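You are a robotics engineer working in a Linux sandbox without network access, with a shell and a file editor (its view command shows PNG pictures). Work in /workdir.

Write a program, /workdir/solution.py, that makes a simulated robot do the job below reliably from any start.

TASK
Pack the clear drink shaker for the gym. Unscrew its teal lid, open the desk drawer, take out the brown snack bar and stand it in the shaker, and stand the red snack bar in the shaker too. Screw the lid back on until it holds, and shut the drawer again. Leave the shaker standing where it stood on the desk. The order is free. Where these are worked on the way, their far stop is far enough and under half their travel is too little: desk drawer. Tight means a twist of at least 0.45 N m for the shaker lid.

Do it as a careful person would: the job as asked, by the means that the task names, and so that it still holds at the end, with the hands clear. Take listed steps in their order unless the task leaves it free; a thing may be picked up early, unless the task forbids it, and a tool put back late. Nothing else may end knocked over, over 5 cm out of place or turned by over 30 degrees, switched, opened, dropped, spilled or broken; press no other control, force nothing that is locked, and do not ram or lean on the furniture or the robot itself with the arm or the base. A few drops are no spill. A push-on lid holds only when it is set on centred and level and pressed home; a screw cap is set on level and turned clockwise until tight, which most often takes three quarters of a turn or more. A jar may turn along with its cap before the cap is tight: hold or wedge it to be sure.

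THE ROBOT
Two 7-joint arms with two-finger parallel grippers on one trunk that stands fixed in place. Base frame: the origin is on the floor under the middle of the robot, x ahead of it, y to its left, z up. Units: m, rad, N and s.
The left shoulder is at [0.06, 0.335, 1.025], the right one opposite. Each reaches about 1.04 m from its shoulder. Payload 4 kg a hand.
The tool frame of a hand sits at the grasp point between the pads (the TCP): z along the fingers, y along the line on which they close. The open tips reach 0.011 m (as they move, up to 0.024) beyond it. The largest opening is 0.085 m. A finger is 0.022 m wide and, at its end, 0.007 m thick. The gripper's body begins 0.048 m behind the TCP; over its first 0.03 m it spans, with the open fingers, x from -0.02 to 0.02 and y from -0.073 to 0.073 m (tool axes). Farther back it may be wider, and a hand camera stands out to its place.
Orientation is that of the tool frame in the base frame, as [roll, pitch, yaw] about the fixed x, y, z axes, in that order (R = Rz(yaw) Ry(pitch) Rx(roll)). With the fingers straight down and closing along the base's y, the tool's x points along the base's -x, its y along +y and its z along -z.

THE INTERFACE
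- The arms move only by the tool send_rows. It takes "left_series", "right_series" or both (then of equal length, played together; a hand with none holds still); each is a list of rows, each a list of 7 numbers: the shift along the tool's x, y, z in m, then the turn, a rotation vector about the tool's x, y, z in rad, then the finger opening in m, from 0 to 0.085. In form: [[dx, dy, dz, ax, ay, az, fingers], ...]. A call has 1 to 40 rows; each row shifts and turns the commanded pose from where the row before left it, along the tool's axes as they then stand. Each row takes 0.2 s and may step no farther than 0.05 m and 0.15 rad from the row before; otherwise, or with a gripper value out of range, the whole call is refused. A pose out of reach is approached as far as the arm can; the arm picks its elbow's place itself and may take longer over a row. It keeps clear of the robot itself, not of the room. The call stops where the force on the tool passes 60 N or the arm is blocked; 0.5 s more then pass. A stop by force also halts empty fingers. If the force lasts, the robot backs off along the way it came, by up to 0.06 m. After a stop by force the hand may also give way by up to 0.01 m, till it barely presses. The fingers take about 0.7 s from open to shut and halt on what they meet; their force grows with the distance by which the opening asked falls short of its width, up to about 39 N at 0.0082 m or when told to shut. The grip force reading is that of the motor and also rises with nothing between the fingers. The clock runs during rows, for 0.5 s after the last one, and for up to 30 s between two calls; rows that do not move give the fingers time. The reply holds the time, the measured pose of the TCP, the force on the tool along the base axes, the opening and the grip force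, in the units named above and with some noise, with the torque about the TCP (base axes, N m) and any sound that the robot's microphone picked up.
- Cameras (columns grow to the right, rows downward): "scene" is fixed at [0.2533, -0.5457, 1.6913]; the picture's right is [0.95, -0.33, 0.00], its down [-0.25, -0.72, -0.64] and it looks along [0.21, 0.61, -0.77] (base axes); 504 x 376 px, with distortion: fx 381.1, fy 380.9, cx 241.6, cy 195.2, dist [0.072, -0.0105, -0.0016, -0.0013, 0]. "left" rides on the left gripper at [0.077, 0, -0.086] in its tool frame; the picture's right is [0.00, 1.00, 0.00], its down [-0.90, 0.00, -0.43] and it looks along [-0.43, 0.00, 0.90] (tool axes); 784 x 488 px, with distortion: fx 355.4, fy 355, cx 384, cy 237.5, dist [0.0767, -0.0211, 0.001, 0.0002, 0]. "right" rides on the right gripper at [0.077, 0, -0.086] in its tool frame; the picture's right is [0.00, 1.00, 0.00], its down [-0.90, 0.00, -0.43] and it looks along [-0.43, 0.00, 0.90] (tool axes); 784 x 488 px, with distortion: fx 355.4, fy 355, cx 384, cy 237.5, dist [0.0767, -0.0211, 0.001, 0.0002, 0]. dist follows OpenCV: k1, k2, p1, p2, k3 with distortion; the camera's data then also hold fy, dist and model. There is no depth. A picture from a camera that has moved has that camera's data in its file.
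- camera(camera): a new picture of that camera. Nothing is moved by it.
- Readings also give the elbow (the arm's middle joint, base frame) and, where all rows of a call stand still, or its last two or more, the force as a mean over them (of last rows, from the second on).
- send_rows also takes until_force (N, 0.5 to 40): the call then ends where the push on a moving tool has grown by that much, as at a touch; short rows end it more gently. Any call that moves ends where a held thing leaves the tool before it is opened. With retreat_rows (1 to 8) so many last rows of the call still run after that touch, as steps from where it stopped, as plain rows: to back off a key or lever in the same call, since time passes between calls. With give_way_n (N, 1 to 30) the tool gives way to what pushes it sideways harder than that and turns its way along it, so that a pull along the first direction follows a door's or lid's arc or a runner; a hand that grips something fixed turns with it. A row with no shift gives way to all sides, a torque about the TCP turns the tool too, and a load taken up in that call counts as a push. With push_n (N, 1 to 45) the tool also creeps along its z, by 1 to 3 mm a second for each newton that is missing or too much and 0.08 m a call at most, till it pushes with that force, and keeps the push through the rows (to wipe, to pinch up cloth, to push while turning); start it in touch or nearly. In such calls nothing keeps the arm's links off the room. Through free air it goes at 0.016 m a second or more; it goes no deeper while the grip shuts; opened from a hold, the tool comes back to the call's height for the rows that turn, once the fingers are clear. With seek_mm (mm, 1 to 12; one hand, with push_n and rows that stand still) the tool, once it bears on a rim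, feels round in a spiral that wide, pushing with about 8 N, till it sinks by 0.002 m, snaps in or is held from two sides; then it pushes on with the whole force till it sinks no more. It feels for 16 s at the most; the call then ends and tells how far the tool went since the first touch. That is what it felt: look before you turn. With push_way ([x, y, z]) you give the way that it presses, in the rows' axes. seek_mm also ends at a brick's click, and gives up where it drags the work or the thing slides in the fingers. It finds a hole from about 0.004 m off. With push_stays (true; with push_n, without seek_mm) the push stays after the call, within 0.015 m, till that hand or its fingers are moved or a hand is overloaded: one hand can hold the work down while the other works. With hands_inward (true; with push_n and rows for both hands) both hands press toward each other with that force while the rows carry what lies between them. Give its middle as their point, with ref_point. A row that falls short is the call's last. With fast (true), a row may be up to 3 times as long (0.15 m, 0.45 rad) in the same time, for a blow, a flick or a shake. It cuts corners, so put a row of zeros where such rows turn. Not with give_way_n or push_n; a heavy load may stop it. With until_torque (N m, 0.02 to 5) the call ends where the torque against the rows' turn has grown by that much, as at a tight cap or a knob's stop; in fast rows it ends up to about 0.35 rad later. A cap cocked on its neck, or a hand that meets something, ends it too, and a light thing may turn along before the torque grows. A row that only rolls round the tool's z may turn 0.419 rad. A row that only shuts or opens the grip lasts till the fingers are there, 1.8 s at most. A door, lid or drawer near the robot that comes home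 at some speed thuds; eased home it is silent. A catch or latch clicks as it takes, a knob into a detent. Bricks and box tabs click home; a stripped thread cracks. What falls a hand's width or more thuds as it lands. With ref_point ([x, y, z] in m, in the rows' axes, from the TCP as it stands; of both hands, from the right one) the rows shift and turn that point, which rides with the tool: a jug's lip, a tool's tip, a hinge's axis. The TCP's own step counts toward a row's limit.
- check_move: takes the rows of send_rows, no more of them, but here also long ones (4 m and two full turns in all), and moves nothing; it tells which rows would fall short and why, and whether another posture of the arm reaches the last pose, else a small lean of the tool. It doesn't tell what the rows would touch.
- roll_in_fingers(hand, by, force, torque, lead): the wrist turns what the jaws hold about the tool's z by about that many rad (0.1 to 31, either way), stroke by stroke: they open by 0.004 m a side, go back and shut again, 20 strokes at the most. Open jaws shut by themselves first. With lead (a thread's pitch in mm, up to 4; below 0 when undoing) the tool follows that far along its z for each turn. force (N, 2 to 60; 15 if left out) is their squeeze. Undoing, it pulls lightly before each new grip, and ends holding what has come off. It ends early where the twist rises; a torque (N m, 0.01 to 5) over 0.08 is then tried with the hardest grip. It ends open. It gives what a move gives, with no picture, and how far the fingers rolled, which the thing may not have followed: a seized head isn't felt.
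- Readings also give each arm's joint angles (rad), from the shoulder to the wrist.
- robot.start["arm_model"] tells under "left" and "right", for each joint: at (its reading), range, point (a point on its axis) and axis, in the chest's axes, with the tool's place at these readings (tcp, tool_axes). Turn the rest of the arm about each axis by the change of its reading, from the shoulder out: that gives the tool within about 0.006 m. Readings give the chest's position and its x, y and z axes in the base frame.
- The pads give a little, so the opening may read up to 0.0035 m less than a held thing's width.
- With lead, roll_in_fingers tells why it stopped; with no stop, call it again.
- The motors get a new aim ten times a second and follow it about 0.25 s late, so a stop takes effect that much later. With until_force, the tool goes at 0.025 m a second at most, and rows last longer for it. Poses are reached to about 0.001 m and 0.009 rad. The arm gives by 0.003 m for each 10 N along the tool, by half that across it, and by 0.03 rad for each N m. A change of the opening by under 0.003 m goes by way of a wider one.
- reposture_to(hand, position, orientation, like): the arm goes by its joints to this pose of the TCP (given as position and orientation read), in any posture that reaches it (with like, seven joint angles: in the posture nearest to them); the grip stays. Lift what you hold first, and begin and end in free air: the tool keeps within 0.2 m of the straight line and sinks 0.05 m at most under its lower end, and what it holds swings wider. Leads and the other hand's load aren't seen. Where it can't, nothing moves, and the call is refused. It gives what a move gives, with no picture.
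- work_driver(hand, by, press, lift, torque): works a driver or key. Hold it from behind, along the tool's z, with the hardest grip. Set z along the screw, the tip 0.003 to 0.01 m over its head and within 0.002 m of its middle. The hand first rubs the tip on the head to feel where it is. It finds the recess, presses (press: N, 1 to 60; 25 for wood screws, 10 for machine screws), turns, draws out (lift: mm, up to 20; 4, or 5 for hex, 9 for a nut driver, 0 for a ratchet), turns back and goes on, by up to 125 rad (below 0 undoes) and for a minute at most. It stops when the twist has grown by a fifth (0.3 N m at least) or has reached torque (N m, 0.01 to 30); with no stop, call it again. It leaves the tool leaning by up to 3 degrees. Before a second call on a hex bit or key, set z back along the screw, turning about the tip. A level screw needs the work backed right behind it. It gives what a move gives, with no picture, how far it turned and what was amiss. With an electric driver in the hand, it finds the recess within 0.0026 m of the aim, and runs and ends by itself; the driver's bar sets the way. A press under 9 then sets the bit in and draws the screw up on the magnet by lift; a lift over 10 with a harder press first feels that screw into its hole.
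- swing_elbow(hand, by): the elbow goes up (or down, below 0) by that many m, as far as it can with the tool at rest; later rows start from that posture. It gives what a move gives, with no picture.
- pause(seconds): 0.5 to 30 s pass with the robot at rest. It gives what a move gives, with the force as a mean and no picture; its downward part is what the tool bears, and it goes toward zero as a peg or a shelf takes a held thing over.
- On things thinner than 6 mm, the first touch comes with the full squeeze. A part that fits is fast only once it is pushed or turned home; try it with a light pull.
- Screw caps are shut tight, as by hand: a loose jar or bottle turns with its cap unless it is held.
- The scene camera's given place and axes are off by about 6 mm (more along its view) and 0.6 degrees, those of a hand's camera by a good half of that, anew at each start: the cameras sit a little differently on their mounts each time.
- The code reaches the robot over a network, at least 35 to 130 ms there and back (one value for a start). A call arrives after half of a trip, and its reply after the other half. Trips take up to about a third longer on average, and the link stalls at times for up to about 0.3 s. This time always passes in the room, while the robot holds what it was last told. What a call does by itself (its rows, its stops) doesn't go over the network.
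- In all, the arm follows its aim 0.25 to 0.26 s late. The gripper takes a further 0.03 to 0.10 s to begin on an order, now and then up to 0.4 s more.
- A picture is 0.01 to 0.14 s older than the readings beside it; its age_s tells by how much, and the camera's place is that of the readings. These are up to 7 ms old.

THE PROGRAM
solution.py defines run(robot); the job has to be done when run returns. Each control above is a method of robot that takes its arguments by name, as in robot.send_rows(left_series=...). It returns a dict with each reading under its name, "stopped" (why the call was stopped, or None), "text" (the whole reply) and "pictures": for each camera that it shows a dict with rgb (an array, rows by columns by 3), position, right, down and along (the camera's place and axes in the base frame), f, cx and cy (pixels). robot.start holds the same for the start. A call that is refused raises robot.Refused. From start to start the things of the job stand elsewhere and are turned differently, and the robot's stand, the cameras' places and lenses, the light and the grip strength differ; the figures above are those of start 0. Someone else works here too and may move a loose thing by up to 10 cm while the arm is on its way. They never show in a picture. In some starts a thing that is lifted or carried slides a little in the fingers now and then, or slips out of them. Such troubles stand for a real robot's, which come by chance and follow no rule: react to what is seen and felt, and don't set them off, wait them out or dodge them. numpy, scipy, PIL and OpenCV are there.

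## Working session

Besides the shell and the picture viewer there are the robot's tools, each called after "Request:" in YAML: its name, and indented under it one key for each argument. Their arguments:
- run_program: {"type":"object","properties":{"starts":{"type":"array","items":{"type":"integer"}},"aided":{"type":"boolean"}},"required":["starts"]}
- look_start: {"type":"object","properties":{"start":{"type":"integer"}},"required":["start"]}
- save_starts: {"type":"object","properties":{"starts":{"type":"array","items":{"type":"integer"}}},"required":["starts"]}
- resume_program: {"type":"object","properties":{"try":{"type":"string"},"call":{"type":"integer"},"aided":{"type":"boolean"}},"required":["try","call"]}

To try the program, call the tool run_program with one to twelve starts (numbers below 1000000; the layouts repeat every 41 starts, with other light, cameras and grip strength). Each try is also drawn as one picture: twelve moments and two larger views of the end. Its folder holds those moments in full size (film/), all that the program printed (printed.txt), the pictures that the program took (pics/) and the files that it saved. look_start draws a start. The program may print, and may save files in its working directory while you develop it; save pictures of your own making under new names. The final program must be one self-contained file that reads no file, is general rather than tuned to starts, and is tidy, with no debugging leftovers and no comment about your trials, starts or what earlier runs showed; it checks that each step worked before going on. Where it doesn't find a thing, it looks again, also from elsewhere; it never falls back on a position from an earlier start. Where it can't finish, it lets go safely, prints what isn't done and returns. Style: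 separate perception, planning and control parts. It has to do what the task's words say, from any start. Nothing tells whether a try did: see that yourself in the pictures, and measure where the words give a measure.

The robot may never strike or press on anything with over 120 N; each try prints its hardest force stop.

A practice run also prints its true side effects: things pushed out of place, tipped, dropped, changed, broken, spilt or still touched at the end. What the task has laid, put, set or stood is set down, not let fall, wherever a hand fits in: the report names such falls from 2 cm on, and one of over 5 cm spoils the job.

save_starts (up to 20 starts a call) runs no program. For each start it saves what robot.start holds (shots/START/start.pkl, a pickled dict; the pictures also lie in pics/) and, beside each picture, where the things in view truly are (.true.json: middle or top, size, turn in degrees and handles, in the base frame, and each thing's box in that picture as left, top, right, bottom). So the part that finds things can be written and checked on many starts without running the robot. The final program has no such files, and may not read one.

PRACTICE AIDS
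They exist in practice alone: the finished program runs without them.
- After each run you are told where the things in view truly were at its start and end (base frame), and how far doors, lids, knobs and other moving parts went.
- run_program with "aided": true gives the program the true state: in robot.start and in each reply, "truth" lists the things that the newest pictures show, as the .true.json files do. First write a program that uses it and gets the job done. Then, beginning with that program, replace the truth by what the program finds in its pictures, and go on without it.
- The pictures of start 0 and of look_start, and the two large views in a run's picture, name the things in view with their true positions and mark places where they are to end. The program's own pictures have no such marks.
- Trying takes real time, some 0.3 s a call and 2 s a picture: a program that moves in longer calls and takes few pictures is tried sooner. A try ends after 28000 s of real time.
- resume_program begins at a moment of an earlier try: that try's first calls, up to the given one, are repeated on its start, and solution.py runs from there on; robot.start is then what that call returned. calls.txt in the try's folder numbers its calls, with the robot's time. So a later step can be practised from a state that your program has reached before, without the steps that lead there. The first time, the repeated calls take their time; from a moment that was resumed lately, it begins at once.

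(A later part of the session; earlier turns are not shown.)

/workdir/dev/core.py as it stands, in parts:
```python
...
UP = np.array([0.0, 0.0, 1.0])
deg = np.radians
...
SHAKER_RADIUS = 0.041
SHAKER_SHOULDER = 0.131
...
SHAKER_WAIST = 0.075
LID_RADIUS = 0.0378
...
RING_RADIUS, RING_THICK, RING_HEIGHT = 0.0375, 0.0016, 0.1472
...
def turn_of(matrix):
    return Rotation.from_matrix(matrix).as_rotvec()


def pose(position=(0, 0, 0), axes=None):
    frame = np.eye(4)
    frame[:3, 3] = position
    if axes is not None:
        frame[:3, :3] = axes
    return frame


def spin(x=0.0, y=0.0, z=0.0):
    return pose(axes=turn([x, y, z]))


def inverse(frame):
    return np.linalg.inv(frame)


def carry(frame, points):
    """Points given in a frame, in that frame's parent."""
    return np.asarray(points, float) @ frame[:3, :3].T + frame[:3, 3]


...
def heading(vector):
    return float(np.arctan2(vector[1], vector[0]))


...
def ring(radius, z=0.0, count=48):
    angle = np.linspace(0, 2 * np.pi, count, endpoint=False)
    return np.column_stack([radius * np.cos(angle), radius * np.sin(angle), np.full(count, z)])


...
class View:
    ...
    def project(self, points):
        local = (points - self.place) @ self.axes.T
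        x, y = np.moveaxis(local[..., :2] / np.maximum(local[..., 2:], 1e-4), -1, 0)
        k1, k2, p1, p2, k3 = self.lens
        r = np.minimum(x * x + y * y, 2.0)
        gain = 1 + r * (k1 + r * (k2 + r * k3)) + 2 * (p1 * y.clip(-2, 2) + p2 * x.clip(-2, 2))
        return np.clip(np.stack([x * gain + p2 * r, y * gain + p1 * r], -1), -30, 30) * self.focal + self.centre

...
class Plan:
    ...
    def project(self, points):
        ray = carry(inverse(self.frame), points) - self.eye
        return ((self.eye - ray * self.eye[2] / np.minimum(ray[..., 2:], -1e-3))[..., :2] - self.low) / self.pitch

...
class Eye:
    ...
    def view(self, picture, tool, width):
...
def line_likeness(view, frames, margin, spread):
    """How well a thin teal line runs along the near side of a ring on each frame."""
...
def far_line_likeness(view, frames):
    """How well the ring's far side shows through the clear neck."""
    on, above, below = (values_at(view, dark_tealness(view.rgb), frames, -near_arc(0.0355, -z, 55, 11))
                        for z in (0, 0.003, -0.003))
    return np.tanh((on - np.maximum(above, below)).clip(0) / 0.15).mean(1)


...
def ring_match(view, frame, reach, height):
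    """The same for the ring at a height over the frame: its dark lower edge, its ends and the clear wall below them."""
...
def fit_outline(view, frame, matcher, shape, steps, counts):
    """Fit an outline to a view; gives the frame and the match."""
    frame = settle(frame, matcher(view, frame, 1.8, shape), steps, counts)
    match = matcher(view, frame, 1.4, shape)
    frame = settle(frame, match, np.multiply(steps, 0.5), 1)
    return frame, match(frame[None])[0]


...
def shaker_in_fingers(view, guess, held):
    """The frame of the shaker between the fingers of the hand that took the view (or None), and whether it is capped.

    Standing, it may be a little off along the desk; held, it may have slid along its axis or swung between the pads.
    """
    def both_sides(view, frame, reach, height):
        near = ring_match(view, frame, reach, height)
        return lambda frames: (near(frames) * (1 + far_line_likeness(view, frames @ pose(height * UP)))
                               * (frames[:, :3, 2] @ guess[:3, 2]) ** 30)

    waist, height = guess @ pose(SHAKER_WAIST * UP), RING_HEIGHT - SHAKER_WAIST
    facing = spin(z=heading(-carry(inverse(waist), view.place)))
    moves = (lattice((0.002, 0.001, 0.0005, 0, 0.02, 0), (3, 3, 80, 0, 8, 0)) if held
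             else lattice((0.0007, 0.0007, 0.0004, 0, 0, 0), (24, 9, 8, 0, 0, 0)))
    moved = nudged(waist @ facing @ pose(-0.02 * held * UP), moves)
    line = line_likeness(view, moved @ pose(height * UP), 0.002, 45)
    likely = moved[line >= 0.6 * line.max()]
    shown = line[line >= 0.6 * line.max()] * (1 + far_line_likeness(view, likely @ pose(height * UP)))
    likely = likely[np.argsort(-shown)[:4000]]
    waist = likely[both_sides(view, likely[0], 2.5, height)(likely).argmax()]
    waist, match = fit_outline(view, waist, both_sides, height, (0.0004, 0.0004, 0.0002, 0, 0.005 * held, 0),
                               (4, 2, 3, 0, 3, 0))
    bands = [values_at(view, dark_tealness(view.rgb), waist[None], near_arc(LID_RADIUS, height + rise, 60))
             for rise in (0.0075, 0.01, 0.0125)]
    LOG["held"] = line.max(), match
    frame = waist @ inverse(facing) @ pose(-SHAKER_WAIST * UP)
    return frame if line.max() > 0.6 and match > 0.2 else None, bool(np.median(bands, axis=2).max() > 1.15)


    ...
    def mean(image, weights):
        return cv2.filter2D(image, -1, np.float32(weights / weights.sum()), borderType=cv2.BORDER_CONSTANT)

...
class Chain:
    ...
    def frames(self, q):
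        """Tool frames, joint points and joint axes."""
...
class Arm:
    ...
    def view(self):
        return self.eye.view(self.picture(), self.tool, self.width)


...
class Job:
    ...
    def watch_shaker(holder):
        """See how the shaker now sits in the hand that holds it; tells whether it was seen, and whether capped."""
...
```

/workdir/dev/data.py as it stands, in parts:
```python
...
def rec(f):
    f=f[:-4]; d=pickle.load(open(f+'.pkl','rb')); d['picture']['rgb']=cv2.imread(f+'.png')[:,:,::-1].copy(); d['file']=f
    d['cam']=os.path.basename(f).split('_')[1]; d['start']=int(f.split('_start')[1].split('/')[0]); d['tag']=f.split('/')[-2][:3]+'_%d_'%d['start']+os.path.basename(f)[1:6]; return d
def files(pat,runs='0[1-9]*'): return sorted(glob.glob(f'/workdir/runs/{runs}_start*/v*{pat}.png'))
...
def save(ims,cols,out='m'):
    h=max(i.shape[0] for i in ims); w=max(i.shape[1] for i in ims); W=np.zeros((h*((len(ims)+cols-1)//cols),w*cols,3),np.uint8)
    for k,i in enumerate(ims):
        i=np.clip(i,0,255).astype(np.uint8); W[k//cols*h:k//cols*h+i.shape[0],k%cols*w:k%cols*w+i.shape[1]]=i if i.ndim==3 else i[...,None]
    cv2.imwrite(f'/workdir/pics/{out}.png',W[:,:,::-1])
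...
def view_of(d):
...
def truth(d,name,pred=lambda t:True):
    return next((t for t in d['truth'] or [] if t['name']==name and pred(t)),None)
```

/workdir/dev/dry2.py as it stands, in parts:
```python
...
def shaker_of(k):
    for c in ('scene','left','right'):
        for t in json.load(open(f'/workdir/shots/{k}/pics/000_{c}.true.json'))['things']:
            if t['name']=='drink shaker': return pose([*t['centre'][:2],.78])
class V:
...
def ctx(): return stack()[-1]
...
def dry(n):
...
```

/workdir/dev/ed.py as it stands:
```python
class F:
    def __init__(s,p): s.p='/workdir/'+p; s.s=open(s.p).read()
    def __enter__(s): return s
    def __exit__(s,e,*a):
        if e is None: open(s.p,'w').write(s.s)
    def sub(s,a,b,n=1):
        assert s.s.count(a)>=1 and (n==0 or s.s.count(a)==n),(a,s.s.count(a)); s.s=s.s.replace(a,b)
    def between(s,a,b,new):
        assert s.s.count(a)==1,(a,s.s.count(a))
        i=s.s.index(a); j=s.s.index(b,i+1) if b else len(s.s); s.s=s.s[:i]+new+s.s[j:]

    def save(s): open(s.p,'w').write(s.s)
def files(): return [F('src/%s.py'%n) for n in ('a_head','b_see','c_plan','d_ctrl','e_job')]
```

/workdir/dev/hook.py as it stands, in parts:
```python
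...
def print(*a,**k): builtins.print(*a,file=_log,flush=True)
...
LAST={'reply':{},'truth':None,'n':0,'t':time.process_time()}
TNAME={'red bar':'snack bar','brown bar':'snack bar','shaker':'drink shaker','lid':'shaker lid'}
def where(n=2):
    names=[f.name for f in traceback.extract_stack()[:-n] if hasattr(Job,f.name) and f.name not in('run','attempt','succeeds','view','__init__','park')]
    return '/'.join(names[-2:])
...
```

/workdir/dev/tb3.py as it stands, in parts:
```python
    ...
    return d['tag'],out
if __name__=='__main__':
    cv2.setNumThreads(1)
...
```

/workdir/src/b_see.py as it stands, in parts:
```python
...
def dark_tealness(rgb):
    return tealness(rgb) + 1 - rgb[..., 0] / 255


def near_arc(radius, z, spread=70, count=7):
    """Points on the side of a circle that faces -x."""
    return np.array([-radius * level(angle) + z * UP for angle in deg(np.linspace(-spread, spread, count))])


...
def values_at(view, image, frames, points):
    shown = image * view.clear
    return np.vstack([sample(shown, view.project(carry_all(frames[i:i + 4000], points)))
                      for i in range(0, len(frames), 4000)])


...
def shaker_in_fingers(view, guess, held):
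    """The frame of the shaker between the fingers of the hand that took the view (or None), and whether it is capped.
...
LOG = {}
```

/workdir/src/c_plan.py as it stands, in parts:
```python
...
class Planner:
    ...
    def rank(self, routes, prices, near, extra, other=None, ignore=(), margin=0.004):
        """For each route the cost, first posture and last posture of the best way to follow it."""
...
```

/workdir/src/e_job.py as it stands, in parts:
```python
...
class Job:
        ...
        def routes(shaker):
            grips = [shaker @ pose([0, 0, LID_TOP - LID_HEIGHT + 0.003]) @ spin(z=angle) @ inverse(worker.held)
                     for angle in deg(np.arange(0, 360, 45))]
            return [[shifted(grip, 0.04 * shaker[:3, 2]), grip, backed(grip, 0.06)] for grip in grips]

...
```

```bash
cd /workdir/dev; cat > dm.py <<'EOF'
from dry2 import *
_bm=core.best_meeting
def bm(holder,costs,postures,routes,prices,extra):
    if ctx()=='meet':
        w=holder.other; u=np.flatnonzero(np.isfinite(costs)); u=u[np.argsort(costs[u])]; t=time.time()
        R=np.array([routes(k) for k in u]); al=w.planner.rank(R.reshape(-1,*R.shape[2:]),np.tile(prices,len(u)),w.joints,extra)[0].reshape(len(u),-1).min(1)
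        print('  ',holder.hand,'%.3f'%holder.width,len(costs),'usable',len(u),'taker ok',np.isfinite(al).sum(),'first ranks',np.flatnonzero(np.isfinite(al))[:8],'best total rank',np.argsort(costs[u]+al)[:3],'%.1fs'%(time.time()-t))
    return _bm(holder,costs,postures,routes,prices,extra)
core.best_meeting=bm
for k in sys.argv[1:]: dry(int(k))
EOF
python3 dm.py 16 19 & python3 dm.py 18 22 > /tmp/o; wait; cat /tmp/o; diff <(sed -n '/def meet/,/def hand_over/p' ../src_bak7/e_job.py) <(sed -n '/def meet/,/def hand_over/p' ../src/e_job.py); sed -n '/^def meeting_places/,/^def shaker_grip/p' ../src_bak7/c_plan.py
```

```text
   left 0.033 384 usable 41 taker ok 24 first ranks [ 1  3  4  8  9 10 11 13] best total rank [1 3 4] 0.2s
   right 0.033 384 usable 56 taker ok 42 first ranks [0 1 3 4 5 6 7 8] best total rank [0 3 1] 0.2s
   right 0.033 384 usable 21 taker ok 15 first ranks [ 1  6  8  9 10 11 12 13] best total rank [1 6 9] 0.1s
   left 0.033 384 usable 49 taker ok 31 first ranks [ 2  5  8 11 13 14 15 17] best total rank [2 5 8] 0.2s
4,7c4,7
<         ways = itertools.product((0.6, 0.76), deg([20, 45, 70, 95]), deg([45, 70, 90]), deg(np.arange(0, 360, 45)))
<         takes = [pose([x, 0, 0.95], aim(-taker.side * azimuth, tilt, roll)) for x, azimuth, tilt, roll in ways]
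<         things = [pose(take[:3, 3], take[:3, :3] @ grips[0][:3, :3].T) for take in takes]
<         prices = [3 * over_desk(self.room.desk, take[:3, 3]) + abs(take[2, 0]) for take in takes]
---
>         ways = list(itertools.product(meeting_places(self.room.desk, self.shaker), -taker.side * deg([20, 45, 70, 95]),
>                                       deg([45, 70, 87]), deg(np.arange(0, 360, 45))))
>         things = [pose(place, aim(*angles) @ grips[0][:3, :3].T) for (place, _), *angles in ways]
>         prices = [price + 1.5 * abs(aim(*angles)[2, 0]) for (_, price), *angles in ways]Traceback (most recent call last):
  File "/workdir/dev/dm.py", line 10, in <module>
    for k in sys.argv[1:]: dry(int(k))
                           ~~~^^^^^^^^
  File "/workdir/dev/dry2.py", line 104, in dry
    try: j.run()
         ~~~~~^^
  File "/workdir/dev/core.py", line 2343, in run
    undone = [words for words, *step in steps if self.shaker is None or not self.attempt(*step)]
                                                                            ~~~~~~~~~~~~^^^^^^^
  File "/workdir/dev/dry2.py", line 90, in attempt
    try: step(*a); return True
         ~~~~^^^^
  File "/workdir/dev/core.py", line 2249, in pack
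    worker = self.hand_over(worker)
  File "/workdir/dev/core.py", line 2214, in hand_over
    self.meet(giver, held, [fin_grip(0.032) @ spin(z=flip) for flip in (0, np.pi)], 0.08)
    ~~~~~~~~~^^^^^^^^^^^^^^^^^^^^^^^^^^^^^^^^^^^^^^^^^^^^^^^^^^^^^^^^^^^^^^^^^^^^^^^^^^^^
  File "/workdir/dev/core.py", line 2200, in meet
    number, route, posture = best_meeting(
                             ~~~~~~~~~~~~^
        giver, costs, postures, lambda k: [[backed(grip, 0.075), grip] for grip in things[k] @ grips],
        ^^^^^^^^^^^^^^^^^^^^^^^^^^^^^^^^^^^^^^^^^^^^^^^^^^^^^^^^^^^^^^^^^^^^^^^^^^^^^^^^^^^^^^^^^^^^^^
        np.zeros(len(grips)), finger_balls(opening))
        ^^^^^^^^^^^^^^^^^^^^^^^^^^^^^^^^^^^^^^^^^^^^
  File "/workdir/dev/dm.py", line 6, in bm
    R=np.array([routes(k) for k in u]); al=w.planner.rank(R.reshape(-1,*R.shape[2:]),np.tile(prices,len(u)),w.joints,extra)[0].reshape(len(u),-1).min(1)
                                           ~~~~~~~~~~~~~~^^^^^^^^^^^^^^^^^^^^^^^^^^^^^^^^^^^^^^^^^^^^^^^^^^^^^^^^^^^^^^^^^^
  File "/workdir/dev/core.py", line 945, in rank
    q, index = self.chain.postures(routes[:, 0])
                                   ~~~~~~^^^^^^
IndexError: too many indices for array: array is 1-dimensional, but 2 were indexed
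Traceback (most recent call last):
  File "/workdir/dev/dm.py", line 10, in <module>
    for k in sys.argv[1:]: dry(int(k))
                           ~~~^^^^^^^^
  File "/workdir/dev/dry2.py", line 104, in dry
    try: j.run()
         ~~~~~^^
  File "/workdir/dev/core.py", line 2343, in run
    undone = [words for words, *step in steps if self.shaker is None or not self.attempt(*step)]
                                                                            ~~~~~~~~~~~~^^^^^^^
  File "/workdir/dev/dry2.py", line 90, in attempt
    try: step(*a); return True
         ~~~~^^^^
  File "/workdir/dev/core.py", line 2249, in pack
    worker = self.hand_over(worker)
  File "/workdir/dev/core.py", line 2214, in hand_over
    self.meet(giver, held, [fin_grip(0.032) @ spin(z=flip) for flip in (0, np.pi)], 0.08)
    ~~~~~~~~~^^^^^^^^^^^^^^^^^^^^^^^^^^^^^^^^^^^^^^^^^^^^^^^^^^^^^^^^^^^^^^^^^^^^^^^^^^^^
  File "/workdir/dev/core.py", line 2200, in meet
    number, route, posture = best_meeting(
                             ~~~~~~~~~~~~^
  File "/workdir/dev/dm.py", line 6, in bm
    R=np.array([routes(k) for k in u]); al=w.planner.rank(R.reshape(-1,*R.shape[2:]),np.tile(prices,len(u)),w.joints,extra)[0].reshape(len(u),-1).min(1)
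                                           ~~~~~~~~~~~~~~^^^^^^^^^^^^^^^^^^^^^^^^^^^^^^^^^^^^^^^^^^^^^^^^^^^^^^^^^^^^^^^^^^
  File "/workdir/dev/core.py", line 945, in rank
    q, index = self.chain.postures(routes[:, 0])
                                   ~~~~~~^^^^^^
IndexError: too many indices for array: array is 1-dimensional, but 2 were indexed
```

```bash
cd /workdir; sed -n '/^14[0-9] /,/^18[0-9] /p' runs/055_start350/log.txt | cut -c1-190 | head -40; echo; sed -n '/== cap/,$p' runs/055_start341/log.txt | cut -c1-190 | head -50
```

```text
140 r hand_over/feel_for_fin (781.6 -151.5 960.1) F [-0.1  0.   0.4] Mz -0.17 w 21.2 
143 r hand_over/feel_for_fin (781.0 -159.3 960.9) F [ 1.4 -2.5  0. ] Mz -0.06 w 3.3 
143    SLID l red bar (-3.0 2.7 2.6) tilt 49 hand_over/feel_for_fin F [-1.   3.5  0. ] [ 1.4 -2.5  0. ]
144    held r red bar (3.7 0.9 0.5) tilt 49 pack/hand_over F [-0.1  0.3  0. ] [-0.1  0.3  0.3]
149    STAND r red bar 0.4 (-40.2 -320.4 919.5)
154   see find_shaker take_shaker/close_in (-1.1 -0.8 0.0) [0.55 0.65 0.  ] 
156   see find_shaker take_shaker/close_in (-1.5 -0.7 0.0) [0.99 0.73 0.  ] 
159   see shaker_in_fingers take_shaker/grip_shaker (-0.4 -1.1 -0.1) [1.   0.65] False
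161 l take_shaker/grip_shaker (725.0 187.1 855.8) F [ 0.   0.2 -0.3] Mz 0.01 w 80.9 
162    held l shaker (-0.4 -0.2 -0.5) tilt 0 take_shaker/grip_shaker F [ 0.3 -0.5 -0.3] [-1.2  0.8  0.9]
164   see shaker_in_fingers present/watch_shaker (10.2 -2.8 -0.1) ERR [0.99 0.46] False
165    held l shaker (3.9 0.1 -9.7) tilt 58 pack/present F [-0.4 -0.2 -1.2] [0.  0.4 0. ]
170   see shaker_in_fingers present/watch_shaker (17.1 -6.8 0.3) ERR [0.99 0.56] False
171    held l shaker (3.7 -0.3 -16.7) tilt 58 pack F [ 0.3 -0.3 -0.7] [-0.3  1.2 -0.5]
172   see fin [ 0.69 -0.02  0.02] (-2.6 -0.1 -0.4)
173    held r red bar (2.3 -0.1 0.8) tilt 148 pack F [ 0.8 -1.2 -0.6] [-0.1  0.1 -1.1]
174 r pack (639.3 -159.0 1011.5) F [ 0.1 -0.5 -0.8] Mz -0.02 w 2.9 row 6 (right): F
Trouble: the red bar does not go into the shaker.
177    STAND r red bar 0.4 (-39.8 -320.1 919.9)
179   see shaker_in_fingers return_shaker/watch_shaker (11.4 -7.3 -3.7) ERR [1.   0.56] False
180    held l shaker (2.6 0.2 -13.9) tilt 3 let_go/return_shaker F [ 0.   0.2 -0.7] [ 0.2  0.  -1. ]

== cap call 325 t 631.9
334   see find_lid take_lid/close_in (0.4 0.2 -3.0) [0.97 0.64] 
336   see find_lid take_lid/close_in (0.4 -0.1 -3.0) [0.97 0.64] 
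339 l take_lid/grip_lid (643.5 66.1 797.4) F [-0.3  1.3  0.8] Mz -0.00 w 75.0 
340    held l lid (0.2 -0.5 -1.2) tilt 0 put_lid_on/take_lid F [-0.4  0.5 -0.5] [-0.2 -0.9  0.5]
347    STAND l lid 0.7 (-39.8 380.2 919.9)
353   see find_shaker take_shaker/close_in (2.6 2.0 0.0) [0.99 0.93 0.  ] 
355   see find_shaker take_shaker/close_in (0.8 1.2 0.0) [1.   0.93 0.  ] 
358   see shaker_in_fingers take_shaker/grip_shaker (0.7 0.9 0.8) [1.   1.43] False
359 r take_shaker/grip_shaker (646.3 298.7 856.4) F [ 0.2 -0.1 -0.1] Mz 0.01 w 78.8 
360    held r shaker (0.2 -0.3 -0.2) tilt 0 take_shaker/grip_shaker F [-0.1 -0.6 -2.7] [ 0.3  0.  -0.4]
362   see shaker_in_fingers present/watch_shaker (-0.1 0.6 1.4) [1.   1.35] False
363    held r shaker (-1.4 0.5 -0.6) tilt 0 put_lid_on/present F [-0.8  0.2 -1.8] [ 0.9  0.7 -0.6]
365   see shaker_in_fingers present/watch_shaker (-0.3 0.8 1.4) [1.   1.48] False
366    held r shaker (-1.4 0.5 -0.6) tilt 0 put_lid_on/seat_lid F [-0.6  0.  -3.4] [-0.3  0.4 -0.1]
367 l put_lid_on/seat_lid (580.1 281.2 1023.5) F [ 0.2 -1.  -0.8] Mz -0.01 w 75.0 
   HOVER lid-shaker (0.0 1.0 108.0) tilt 0 0 lid err (0.2 0.4)
368 l put_lid_on/seat_lid (580.2 280.5 994.6) F [0.7 0.6 1.9] Mz -0.02 w 75.0 row 17 (left): F
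369   see shaker_in_fingers seat_lid/watch_shaker (-0.3 0.2 0.3) [1.   1.48] True
370    held r shaker (-0.6 0.1 0.1) tilt 0 cap/put_lid_on F [ 0.5  0.6 -1.3] [ 0.4 -0.9  0.8]
377   see shaker_in_fingers present/watch_shaker (-0.2 -0.2 1.1) [1.   1.48] False
378    held r shaker (-0.9 -0.5 -0.1) tilt 0 cap/present F [-0.5 -1.1 -2.4] [-0.7  0.3  0.1]
379   see shaker_in_fingers present/watch_shaker (0.6 -0.1 0.9) [1.   1.48] False
380    held r shaker (-0.9 -0.4 -0.3) tilt 0 cap/lift_lid F [ 0.6 -0.4 -1.3] [-0.9  0.   0.9]
383 l lift_lid/grip_lid (659.1 278.7 1003.6) F [-0.9 -0.3 -0.9] Mz -0.02 w 75.7 
384    held l lid (-2.5 -0.3 3.6) tilt 0 cap/lift_lid F [ 0.6 -0.1 -0.7] [-0.2  0.2 -3.3]
Trouble: the lid sat askew on the neck.
388    STAND l lid 0.4 (50.2 -19.5 919.3)
390   see shaker_in_fingers return_shaker/watch_shaker (0.6 0.5 1.3) [1.   1.48] False
391    held r shaker (-1.2 -0.4 -0.7) tilt 1 let_go/return_shaker F [ 0.1  0.5 -2.2] [-0.4 -0.6  0.1]
393 r let_go/return_shaker (645.6 296.7 856.5) F [-0.4  0.9  1. ] Mz 0.03 w 78.8 row 6 (right): F
402 l let_go/put_down (719.1 -51.9 807.0) F [ 0.7 -0.1  0.4] Mz -0.01 w 75.7 row 14 (left): F
411   see find_lid take_lid/close_in (0.6 1.2 -3.0) [1.   0.86] 
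413   see find_lid take_lid/close_in (0.5 1.0 -3.0) [1.   0.87] 
416 r take_lid/grip_lid (719.8 -53.4 801.5) F [-0.4  0.2  0.4] Mz 0.02 w 75.4 
417    held r lid (-0.2 0.6 -1.8) tilt 0 put_lid_on/take_lid F [-0.4 -0.1  0.1] [ 0.1  0.1 -0.4]
418    STAND r lid 0.2 (-40.0 -220.0 920.5)
424   see find_shaker take_shaker/close_in (2.2 -1.3 0.0) [ 0.79  0.66 -0.  ] 
426   see find_shaker take_shaker/close_in (0.5 0.1 0.0) [0.93 0.75 0.  ] 
429   see shaker_in_fingers take_shaker/grip_shaker (0.5 0.1 1.0) [1.   1.25] False
430 l take_shaker/grip_shaker (646.4 298.0 855.5) F [-0.6  0.3  0.3] Mz 0.00 w 79.2 
431    held l shaker (0.3 -0.5 0.1) tilt 0 take_shaker/grip_shaker F [-0.5 -0.1 -2.8] [ 0.7 -0.5 -0.4]
433   see shaker_in_fingers present/watch_shaker (0.5 0.2 0.7) [1.   1.23] False
434    held l shaker (-1.1 -0.4 0.3) tilt 0 put_lid_on/present F [-0.3 -0.5 -2.1] [-0.4 -0.3 -0.3]
436   see shaker_in_fingers present/watch_shaker (0.5 0.5 1.5) [1.   1.31] False
437    held l shaker (-1.5 -0.3 -0.2) tilt 0 put_lid_on/seat_lid F [ 0.   0.7 -2.5] [ 0.7 -0.1  0.9]
438 r put_lid_on/seat_lid (658.9 -2.0 1028.9) F [ 0.2 -0.4 -0.4] Mz -0.01 w 75.4 
   HOVER lid-shaker (-1.0 0.0 108.0) tilt 0 0 lid err (0.9 1.0)
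439 r put_lid_on/seat_lid (659.2 -2.1 999.6) F [-0.1  0.3  1.1] Mz 0.02 w 75.4 row 18 (right): F
440   see shaker_in_fingers seat_lid/watch_shaker (-0.1 1.2 0.1) [1. 1.] True
```

```bash
cd /workdir; ls runs/055_start350/v1[5-7]*.png runs/055_start341/v3[67]*.png; python3 dev/mont.py pics/m.png 3 0.8 runs/055_start350/v159*.png runs/055_start350/v164*.png runs/055_start350/v170*.png runs/055_start341/v365*.png runs/055_start341/v369*.png runs/055_start341/v377*.png; cat dev/mont.py
```

```text
runs/055_start341/v362_right_present-watch_shaker.png
runs/055_start341/v365_right_present-watch_shaker.png
runs/055_start341/v369_right_seat_lid-watch_shaker.png
runs/055_start341/v377_right_present-watch_shaker.png
runs/055_start341/v379_right_present-watch_shaker.png
runs/055_start350/v154_left_take_shaker-close_in.png
runs/055_start350/v156_left_take_shaker-close_in.png
runs/055_start350/v159_left_take_shaker-grip_shaker.png
runs/055_start350/v164_left_present-watch_shaker.png
runs/055_start350/v170_left_present-watch_shaker.png
runs/055_start350/v172_right_pack.png
runs/055_start350/v179_left_return_shaker-watch_shaker.png
import sys
from PIL import Image
out=sys.argv[1]; cols=int(sys.argv[2]); sc=float(sys.argv[3]); ims=[Image.open(f).convert('RGB') for f in sys.argv[4:]]
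ims=[i.resize((int(i.width*sc),int(i.height*sc))) for i in ims]
w=max(i.width for i in ims);h=max(i.height for i in ims)
W=Image.new('RGB',(w*cols,h*((len(ims)+cols-1)//cols)))
for k,i in enumerate(ims): W.paste(i,((k%cols)*w,(k//cols)*h))
W.save(out)
```

View /workdir/pics/m.png

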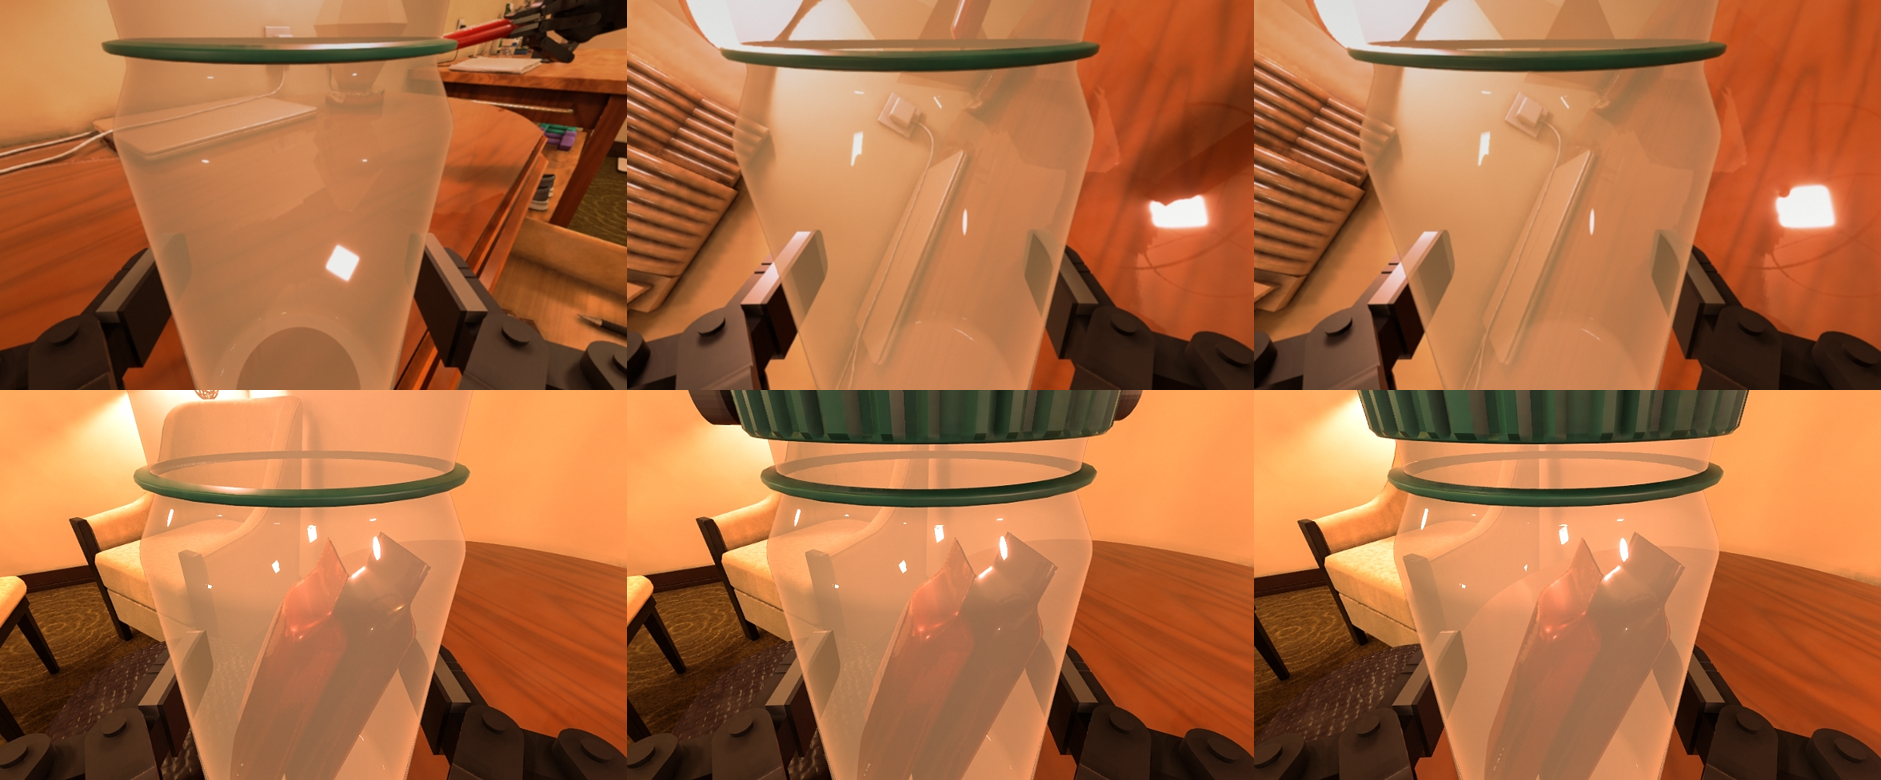

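```bash
cd /workdir/dev; sed -n '/^def tealness/,/^def far_line/p' ../src/b_see.py | head -70; cat > tw.py <<'EOF'
from data import *
import multiprocessing as mp, core
def one(f):
    d=rec(f); t=truth(d,'drink shaker'); l=truth(d,'shaker lid')
    if not t or d['thing']!='shaker': return None
    v=view_of(d); g=d['tool']@d['held']; F,cap=shaker_in_fingers(v,g,True); line,match=LOG['held']
    tc=carry(inverse(d['tool']),t['centre']); gc=carry(d['held'],[0,0,.084])
    if F is None: return d['tag'],[*tc,*gc,*[np.nan]*3,t['tilt'],np.nan,line,match,np.nan,np.nan,np.nan]
    W=F@spin(z=heading(-carry(inverse(F),v.place)))
    bands=np.array([values_at(v,dark_tealness(v.rgb),W[None],near_arc(LID_RADIUS,RING_HEIGHT+r,60)) for r in (.0075,.01,.0125)])
    return d['tag'],[*tc,*gc,*carry(inverse(d['tool'])@F,[0,0,.084]),t['tilt'],np.degrees(np.arccos(F[2,2])),line,match,np.median(bands,axis=2).max(),np.percentile(bands,25,axis=2).max(),np.linalg.norm(np.subtract(l['centre'],t['centre'])) if l else 1]
if __name__=='__main__':
    cv2.setNumThreads(1)
    R=[r for r in mp.Pool(2).map(one,files('watch_shaker',sys.argv[1]),4) if r]; pickle.dump(R,open('/tmp/tw.pkl','wb')); A=np.array([r[1] for r in R],float)
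    print(len(A),'none',np.isnan(A[:,6]).sum(),'true centre z in tool',np.percentile(A[:,2]*1000,[0,1,10,50,90,99,100]).round(1))
    e=np.abs(A[:,6:9]-A[:,:3])*1000; print('err',np.nanpercentile(e,[50,90,99,100],axis=0).round(1).tolist())
    for i in np.flatnonzero((e>(3.5,3,4)).any(1)|np.isnan(e[:,0])|(np.abs(A[:,2])>.006)): print(R[i][0],(A[i,:9]*1000).round(1),A[i,9:13].round(2))
    on=A[:,15]<.086; print('on',on.sum(),np.sort(A[on,13])[:8].round(2),np.sort(A[on,14])[:8].round(2),'off',np.sort(A[~on&np.isfinite(A[:,13]),13])[-8:].round(2),np.sort(A[~on&np.isfinite(A[:,13]),14])[-8:].round(2))
EOF
time python3 tw.py '0[45][0-9]'
```

```text
def tealness(rgb):
    """0 on wood, a half on white or grey, 1 on the lid's teal."""
    red, green = rgb[..., 0], rgb[..., 1]
    return np.clip(0.5 + 2 * (green - red) / (green + red + 20), 0, 1)


def dark_tealness(rgb):
    return tealness(rgb) + 1 - rgb[..., 0] / 255


def near_arc(radius, z, spread=70, count=7):
    """Points on the side of a circle that faces -x."""
    return np.array([-radius * level(angle) + z * UP for angle in deg(np.linspace(-spread, spread, count))])


def facing_frames(view, desk, height, near):
    """Frames at a height all over the desk, or around a place on it, with x pointing away from the camera."""
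    middle = (0.1, -0.05) if near is None else carry(inverse(desk), near[:3, 3])[:2]
    half = (0.27, 0.65) if near is None else (0.14, 0.14)
    x, y = np.meshgrid(*(np.arange(m - h, m + h, 0.005 if near is None else 0.003) for m, h in zip(middle, half)))
    places = carry(desk, np.column_stack([x.ravel(), y.ravel(), np.full(x.size, height)]))
    away = places - view.place
    moves = np.column_stack([places, np.zeros((x.size, 2)), np.arctan2(away[:, 1], away[:, 0])])
    return nudged(np.eye(4), moves[np.hypot(away[:, 0], away[:, 1]) > 0.02])


def values_at(view, image, frames, points):
    shown = image * view.clear
    return np.vstack([sample(shown, view.project(carry_all(frames[i:i + 4000], points)))
                      for i in range(0, len(frames), 4000)])


def teal_share(view, frames, points):
    """1 where the points are teal on the whole, less where they are as red as the wood."""
    return np.clip(5 * values_at(view, cv2.dilate(tealness(view.rgb), disc(3)), frames, points).mean(1) - 1.1, 0, 1)


def lid_likeness(view, frames):
    """How well a dark teal band, with nothing like it beside or below, stands on each frame; the top may glare."""
    tone = np.clip(2 * dark_tealness(view.rgb) - 1.6, 0, 1)
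    ribs = np.vstack([near_arc(LID_RADIUS, z, 72) for z in (0.004, 0.012)])
    band, top, beside, below = (values_at(view, tone, frames, points).mean(1) for points in (
        ribs, ring(0.03, LID_HEIGHT, 8), np.vstack([near_arc(LID_RADIUS + 0.007, z, 80, 2) for z in (0.004, 0.012)]),
        near_arc(LID_RADIUS + 0.006, -0.01, 40)))
    return (0.85 * band + 0.15 * top - 0.6 * beside - 0.4 * below) * teal_share(view, frames, ribs)


def line_likeness(view, frames, margin, spread):
    """How well a thin teal line runs along the near side of a ring on each frame."""
    tone = cv2.dilate(dark_tealness(view.rgb), disc(3))
    on, above, below = (values_at(view, tone, frames, near_arc(RING_RADIUS - 0.8 * z, z, spread, 9))
                        for z in (0, margin, -margin))
    line = np.tanh((on - np.maximum(above, below)).clip(0) / 0.3).mean(1)
    return line * teal_share(view, frames, near_arc(RING_RADIUS, 0, spread))


def far_line_likeness(view, frames):
418 none 2 true centre z in tool [-5.9 -4.7 -1.   0.8  2.3  9.  11.9]
err [[0.6, 0.5, 0.5], [1.3, 1.4, 1.3], [2.9, 2.4, 4.0], [19.0, 3.0, 19.1]]
042_111_157_r [-30.3  -0.3   8.4   8.5   0.1   1.2 -29.2   0.5   7.9] [58.   57.83  1.    0.86]
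042_111_161_r [-30.9   0.1   9.1 -29.3  -0.    9.  -29.9   0.5   8.9] [0.   0.18 1.   0.84]
042_111_182_r [-15.   -0.4   2.4   9.   -0.2   1.  -34.    1.   -2.6] [58.   57.98  0.76  0.26]
042_111_185_r [-20.7  -0.6  -0.7 -34.7   0.   -1.3 -19.7   0.5  -4.8] [9.   6.65 0.78 0.37]
042_118_312_l [-33.2  -1.5  11.9   8.2  -0.9   0.6 -32.1   0.9   9.8] [60.   57.91  0.99  0.54]
042_118_315_l [-32.7  -0.7  11.7 -32.4  -0.   10.9 -33.3   2.3  12.3] [4.   2.93 0.99 0.56]
043_123_160_r [-34.4   0.    9.9   8.9   0.1   1.2 -33.4  -0.2   9.7] [58.   57.76  1.    0.91]
043_123_162_r [-33.7   1.    9.9 -33.3  -0.    9.6 -33.2  -0.2  10. ] [0.   0.16 1.   0.89]
055_350_164_l [ 8.1 -0.1 -1.5  8.2 -0.1 -1.2  5.1 -2.4  8.7] [58.   57.57  0.99  0.46]
055_350_170_l [ 8.5 -0.  -1.5  4.6 -0.   8.2  5.  -3.  14.6] [58.   57.59  0.99  0.55]
055_350_179_l [ 7.9 -0.3 -1.9  4.3 -0.  15.9  5.3 -1.2 17.2] [1.   4.22 1.   0.57]
055_354_061_l [-32.4   0.3   0.9   8.5   0.3   1.8   nan   nan   nan] [1.    nan 0.58 0.28]
055_354_063_l [-32.5   0.5   0.9   8.5   0.3   1.8   nan   nan   nan] [1.    nan 0.56 0.28]
055_354_067_l [-33.2   0.9   0.9   8.5   0.3   1.8 -39.4   0.2   3.6] [1.   2.71 0.61 0.29]
on 169 [1.12 1.16 1.16 1.17 1.21 1.22 1.22 1.25] [0.8  0.81 0.81 0.82 0.83 0.97 0.99 1.05] off [0.65 0.66 0.69 0.7  0.76 0.77 0.81 0.83] [0.61 0.64 0.65 0.67 0.71 0.74 0.77 0.78]
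real	3m37.278s
user	7m0.798s
sys	0m7.219s
```

```bash
cd /workdir/dev; cat > tw2.py <<'EOF'
from data import *
ims=[]
for f in ['v164_left_present-watch_shaker.png','v179_left_return_shaker-watch_shaker.png']:
    d=rec('/workdir/runs/055_start350/'+f); v=view_of(d)
    if not ims: held=d['held']
    g=d['tool']@held; F,_=shaker_in_fingers(v,g,True); im=d['picture']['rgb'].copy()
    for X,c in((g,(0,255,0)),(F,(0,0,255))):
        for p in v.project(carry(X,np.vstack([ring(RING_RADIUS,RING_HEIGHT,90),ring(SHAKER_RADIUS,SHAKER_SHOULDER,90)]))): cv2.circle(im,tuple(int(x) for x in p.round()),1,c,-1)
        W=X@pose(SHAKER_WAIST*UP); W=W@spin(z=heading(-carry(inverse(W),v.place))); h=RING_HEIGHT-SHAKER_WAIST
        print([ring_match(v,W,r,h)(W[None]) for r in(2.5,1.4)],far_line_likeness(v,W[None]@pose(h*UP)),line_likeness(v,W[None]@pose(h*UP),.002,45),(inverse(g)@F)[:3,3],turn_of((inverse(g)@F)[:3,:3]))
        if X is g: print('  refit',fit_outline(v,W,ring_match,h,(0.0004, 0.0004, 0.0002, 0, 0.005, 0),(4, 2, 3, 0, 3, 0))[1])
    ims.append(im)
save(ims,2)
EOF
python3 tw2.py
```

```text
[array([0.585]), array([0.3866])] [0.] [0.9814] [ 0.0041 -0.0017 -0.0033] [ 0.0477  0.0486 -0.    ]
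  refit 0.5288767138518266
[array([0.3176]), array([0.2505])] [0.9672] [0.9062] [ 0.0041 -0.0017 -0.0033] [ 0.0477  0.0486 -0.    ]
[array([0.1294]), array([0.0308])] [0.] [0.994] [ 0.0001 -0.001   0.0007] [-0.0052 -0.0054  0.    ]
  refit 0.6508198437861945
[array([0.7313]), array([0.6512])] [0.1388] [0.9969] [ 0.0001 -0.001   0.0007] [-0.0052 -0.0054  0.    ]
```

View /workdir/pics/m.png

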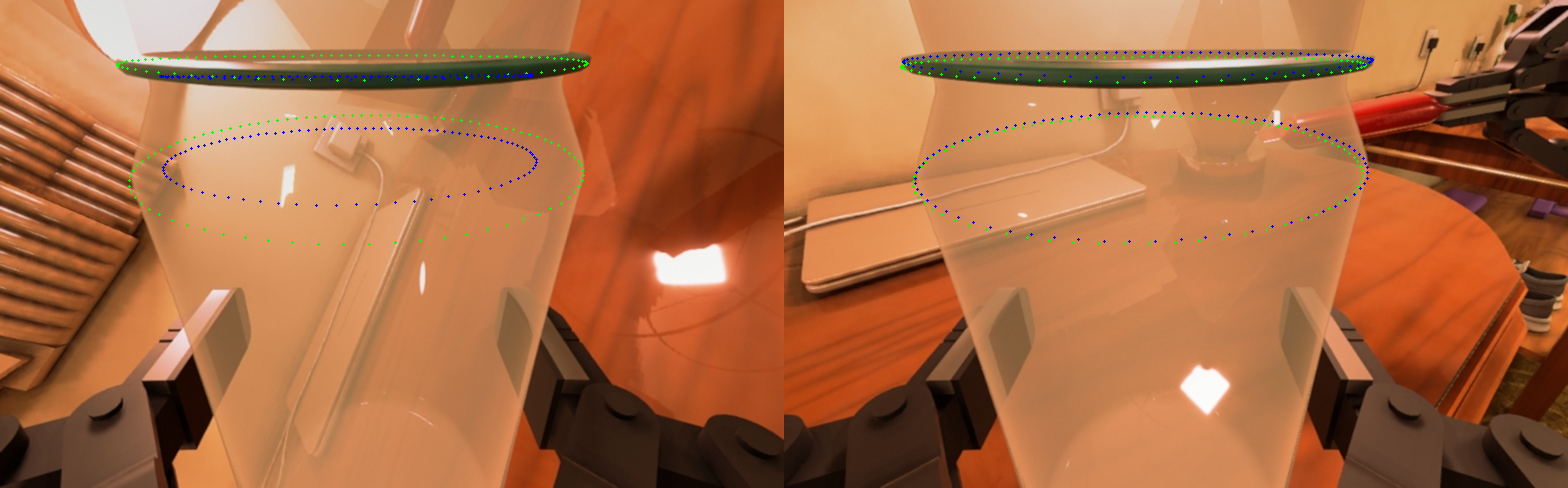

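```bash
cd /workdir/dev; python3 - <<'EOF'
from ed import *
a,b,c,d,e=files()
b.sub('''    """How well the ring's far side shows through the clear neck."""''','''    """How well the ring's far side shows through the clear neck; middling where the near side would hide it."""''')
b.sub('''    return np.tanh((on - np.maximum(above, below)).clip(0) / 0.15).mean(1)
''','''    edge_on = np.abs(((view.place - frames[:, :3, 3]) * frames[:, :3, 2]).sum(1)) < 0.0025
    return np.where(edge_on, 0.3, np.tanh((on - np.maximum(above, below)).clip(0) / 0.15).mean(1))
''')
b.sub('.max() > 1.15)','.max() > 1.0)')
e.sub('deg([45, 70, 87]), deg(np.arange(0, 360, 45))','deg([45, 70, 89]), deg(np.arange(0, 360, 45))')
b.save(); e.save()
EOF
cd ..; ./build; cd dev; python3 tw.py '0[45][0-9]'
```

```text
418 none 2 true centre z in tool [-5.9 -4.7 -1.   0.8  2.3  9.  11.9]
err [[0.6, 0.5, 0.5], [1.2, 1.4, 1.3], [2.3, 2.4, 3.0], [19.0, 3.0, 19.1]]
042_111_157_r [-30.3  -0.3   8.4   8.5   0.1   1.2 -29.2   0.5   7.9] [58.   57.83  1.    0.86]
042_111_161_r [-30.9   0.1   9.1 -29.3  -0.    9.  -29.9   0.5   8.9] [0.   0.18 1.   0.84]
042_111_182_r [-15.   -0.4   2.4   9.   -0.2   1.  -34.    1.   -2.6] [58.   57.98  0.76  0.26]
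042_111_185_r [-20.7  -0.6  -0.7 -34.7   0.   -1.3 -19.7   0.5  -4.8] [9.   6.65 0.78 0.37]
042_118_312_l [-33.2  -1.5  11.9   8.2  -0.9   0.6 -32.1   0.9   9.8] [60.   57.91  0.99  0.54]
042_118_315_l [-32.7  -0.7  11.7 -32.4  -0.   10.9 -33.3   2.3  12.3] [4.   2.93 0.99 0.56]
043_123_160_r [-34.4   0.    9.9   8.9   0.1   1.2 -33.4  -0.2   9.7] [58.   57.76  1.    0.91]
043_123_162_r [-33.7   1.    9.9 -33.3  -0.    9.6 -33.2  -0.2  10. ] [0.   0.16 1.   0.89]
055_350_179_l [ 7.9 -0.3 -1.9  4.3 -0.  15.9  5.6 -1.2 17.2] [1.   3.79 1.   0.37]
055_354_061_l [-32.4   0.3   0.9   8.5   0.3   1.8   nan   nan   nan] [1.    nan 0.58 0.28]
055_354_063_l [-32.5   0.5   0.9   8.5   0.3   1.8   nan   nan   nan] [1.    nan 0.56 0.28]
055_354_067_l [-33.2   0.9   0.9   8.5   0.3   1.8 -39.4   0.2   3.6] [1.   2.71 0.61 0.29]
on 169 [1.16 1.16 1.17 1.21 1.22 1.22 1.25 1.27] [0.81 0.81 0.82 0.83 0.9  0.97 0.99 1.05] off [0.65 0.66 0.69 0.7  0.76 0.77 0.81 0.83] [0.6  0.64 0.65 0.67 0.71 0.74 0.77 0.78]
```

```bash
cd /workdir/dev; (python3 dry2.py $(seq 0 2 40) > /tmp/dry_a.txt 2>&1 &); python3 dry2.py $(seq 1 2 39) > /tmp/dry_b.txt 2>&1; sleep 25; sort -n /tmp/dry_a.txt /tmp/dry_b.txt | cut -c1-210
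```

```text
0 365 18s ker:106/115/0 lid:6/39/36 bar:146/82/1 ho[-0.07 -0.09] ho[-0.07 -0.22] ho[-0.19  0.01]
1 350 16s ker:43/58/112 lid:7/0/81 bar:68/150/0 ho[-0.17  0.18] ho[-0.17  0.31] ho[-0.17  0.17]
2 353 17s ker:111/120/0 lid:6/40/37 bar:153/71/2 ho[-0.07 -0.07] ho[-0.06  0.04] ho[-0.12 -0.08]
3 327 16s ker:157/66/0 lid:45/36/0 bar:165/21/2 ho[-0.05 -0.12] ho[-0.07 -0.13]
4 350 20s ker:197/14/0 lid:66/0/0 bar:199/33/5 ho[-0.12  0.2 ] ho[-0.02  0.26] ho[-0.1   0.18]
5 393 21s ker:37/203/0 lid:72/13/0 bar:146/62/18 drag drag drag ho[-0.11 -0.21] ho[-0.04 -0.1 ] ho[-0.17 -0.13]
6 310 16s ker:111/99/0 lid:60/6/0 bar:136/26/6 ho[-0.06  0.04] ho[-0.06  0.04]
7 335 18s ker:121/111/0 lid:6/8/66 bar:154/33/5 ho[-0.06 -0.26] ho[-0.06 -0.26]
8 363 17s ker:44/186/0 lid:67/13/0 bar:141/97/3 ho[-0.04  0.  ] ho[-0.17 -0.13] ho[-0.04  0.  ] ho[-0.17 -0.13]
9 354 20s ker:121/93/0 lid:71/7/0 bar:148/77/18 ho[-0.07  0.08] ho[-0.06  0.19] ho[-0.12  0.07]
10 353 27s ker:120/94/0 lid:63/4/3 bar:111/89/1 ho[-0.11 -0.2 ] drag ho[-0.1  -0.02] ho[-0.19 -0.12]
11 338 17s ker:172/63/0 lid:43/34/0 bar:180/36/0 ho[-0.    0.18] ho[0.08 0.26] ho[-0.    0.18]
12 359 20s ker:111/112/0 lid:6/7/67 bar:154/68/1 ho[-0.07 -0.25] ho[-0.06 -0.36] ho[-0.24 -0.04]
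13 332 20s ker:183/10/0 lid:74/0/0 bar:142/11/25 ho[-0.02  0.06] ho[-0.04  0.04]
14 324 20s ker:40/201/0 lid:65/13/4 bar:93/63/25 ho[-0.22 -0.17] ho[-0.09 -0.27]
15 324 21s ker:64/164/0 lid:63/15/0 bar:110/72/4 ho[-0.17 -0.09] ho[-0.06 -0.21]
16 350 21s ker:107/57/69 lid:34/9/39 bar:203/29/0 ho[-0.15  0.13] ho[-0.07  0.21] ho[-0.15  0.13]
17 338 25s ker:107/124/0 lid:41/39/1 bar:157/37/3 ho[-0.07 -0.27] ho[-0.06 -0.26]
18 384 22s ker:116/92/0 lid:71/4/2 bar:106/100/10 drag drag ho[-0.12 -0.14] ho[-0.06 -0.26] ho[-0.24 -0.04]
19 353 21s ker:95/109/0 lid:6/7/69 bar:105/108/1 ho[-0.12 -0.04] ho[-0.06 -0.26] ho[-0.12 -0.04]
20 345 17s ker:48/41/175 lid:5/4/79 bar:72/31/84 ho[-0.13 -0.39] drag ho[-0.13 -0.39]
21 322 19s ker:113/112/0 lid:36/11/35 bar:163/8/0 ho[-0.02 -0.18] ho[-0.04 -0.16]
22 352 22s ker:68/149/0 lid:40/39/1 bar:139/63/9 ho[-0.07 -0.27] ho[-0.06 -0.16] ho[-0.24 -0.28]
23 340 21s ker:115/115/0 lid:36/44/2 bar:163/32/4 ho[-0.07  0.01] ho[-0.07  0.01]
24 347 18s ker:17/221/0 lid:64/11/5 bar:94/110/7 ho[-0.22 -0.17] ho[-0.09 -0.05] ho[-0.22 -0.18]
25 318 20s ker:12/210/0 lid:55/12/3 bar:145/31/9 ho[-0.04  0.  ] ho[-0.05 -0.02]
26 333 18s ker:28/213/0 lid:63/14/1 bar:152/40/10 ho[-0.09 -0.19] ho[-0.09 -0.19]
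27 351 20s ker:36/180/0 lid:64/8/2 bar:113/111/13 ho[-0.29 -0.08] ho[-0.06 -0.26] ho[-0.29 -0.08]
28 350 18s ker:126/100/0 lid:42/4/31 bar:146/72/1 ho[-0.07 -0.17] ho[-0.06 -0.06] ho[-0.24 -0.08]
29 335 16s ker:118/110/0 lid:6/40/32 bar:156/39/4 ho[-0.07 -0.15] ho[-0.07 -0.15]
30 341 15s ker:107/54/64 lid:35/10/40 bar:179/35/0 ho[-0.15  0.13] ho[-0.07  0.21] ho[-0.15  0.13]
31 328 18s ker:116/107/0 lid:33/39/2 bar:143/42/3 ho[-0.07 -0.37] ho[-0.06 -0.36]
32 341 15s ker:42/193/0 lid:67/16/0 bar:153/43/0 ho[-0.12 -0.2 ] ho[-0.06 -0.21]
33 356 13s ker:46/185/0 lid:62/13/0 bar:134/95/3 ho[-0.12  0.  ] ho[-0.17 -0.13] ho[-0.04 -0.1 ] ho[-0.17 -0.13]
34 329 14s ker:29/202/0 lid:65/13/0 bar:139/22/27 ho[-0.04  0.  ] ho[-0.04  0.  ]
35 332 15s ker:39/214/0 lid:73/9/4 bar:149/41/3 ho[-0.11 -0.26] ho[-0.04 -0.27]
36 329 20s ker:28/201/0 lid:62/10/4 bar:152/38/4 ho[-0.11 -0.36] ho[-0.11 -0.36]
37 347 18s ker:156/70/0 lid:40/9/34 bar:172/36/9 ho[-0.1   0.08] ho[-0.02  0.16] ho[-0.1   0.08]
38 355 19s ker:150/48/0 lid:71/7/0 bar:159/57/0 ho[-0.02 -0.14] ho[-0.04 -0.26] ho[-0.17 -0.14]
39 326 18s ker:35/200/0 lid:65/13/0 bar:133/22/24 ho[-0.12  0.  ] ho[-0.04  0.  ]
40 354 18s ker:169/45/0 lid:66/7/0 bar:138/96/0 ho[-0.17 -0.27] ho[-0.02 -0.14] ho[-0.14 -0.28]
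```

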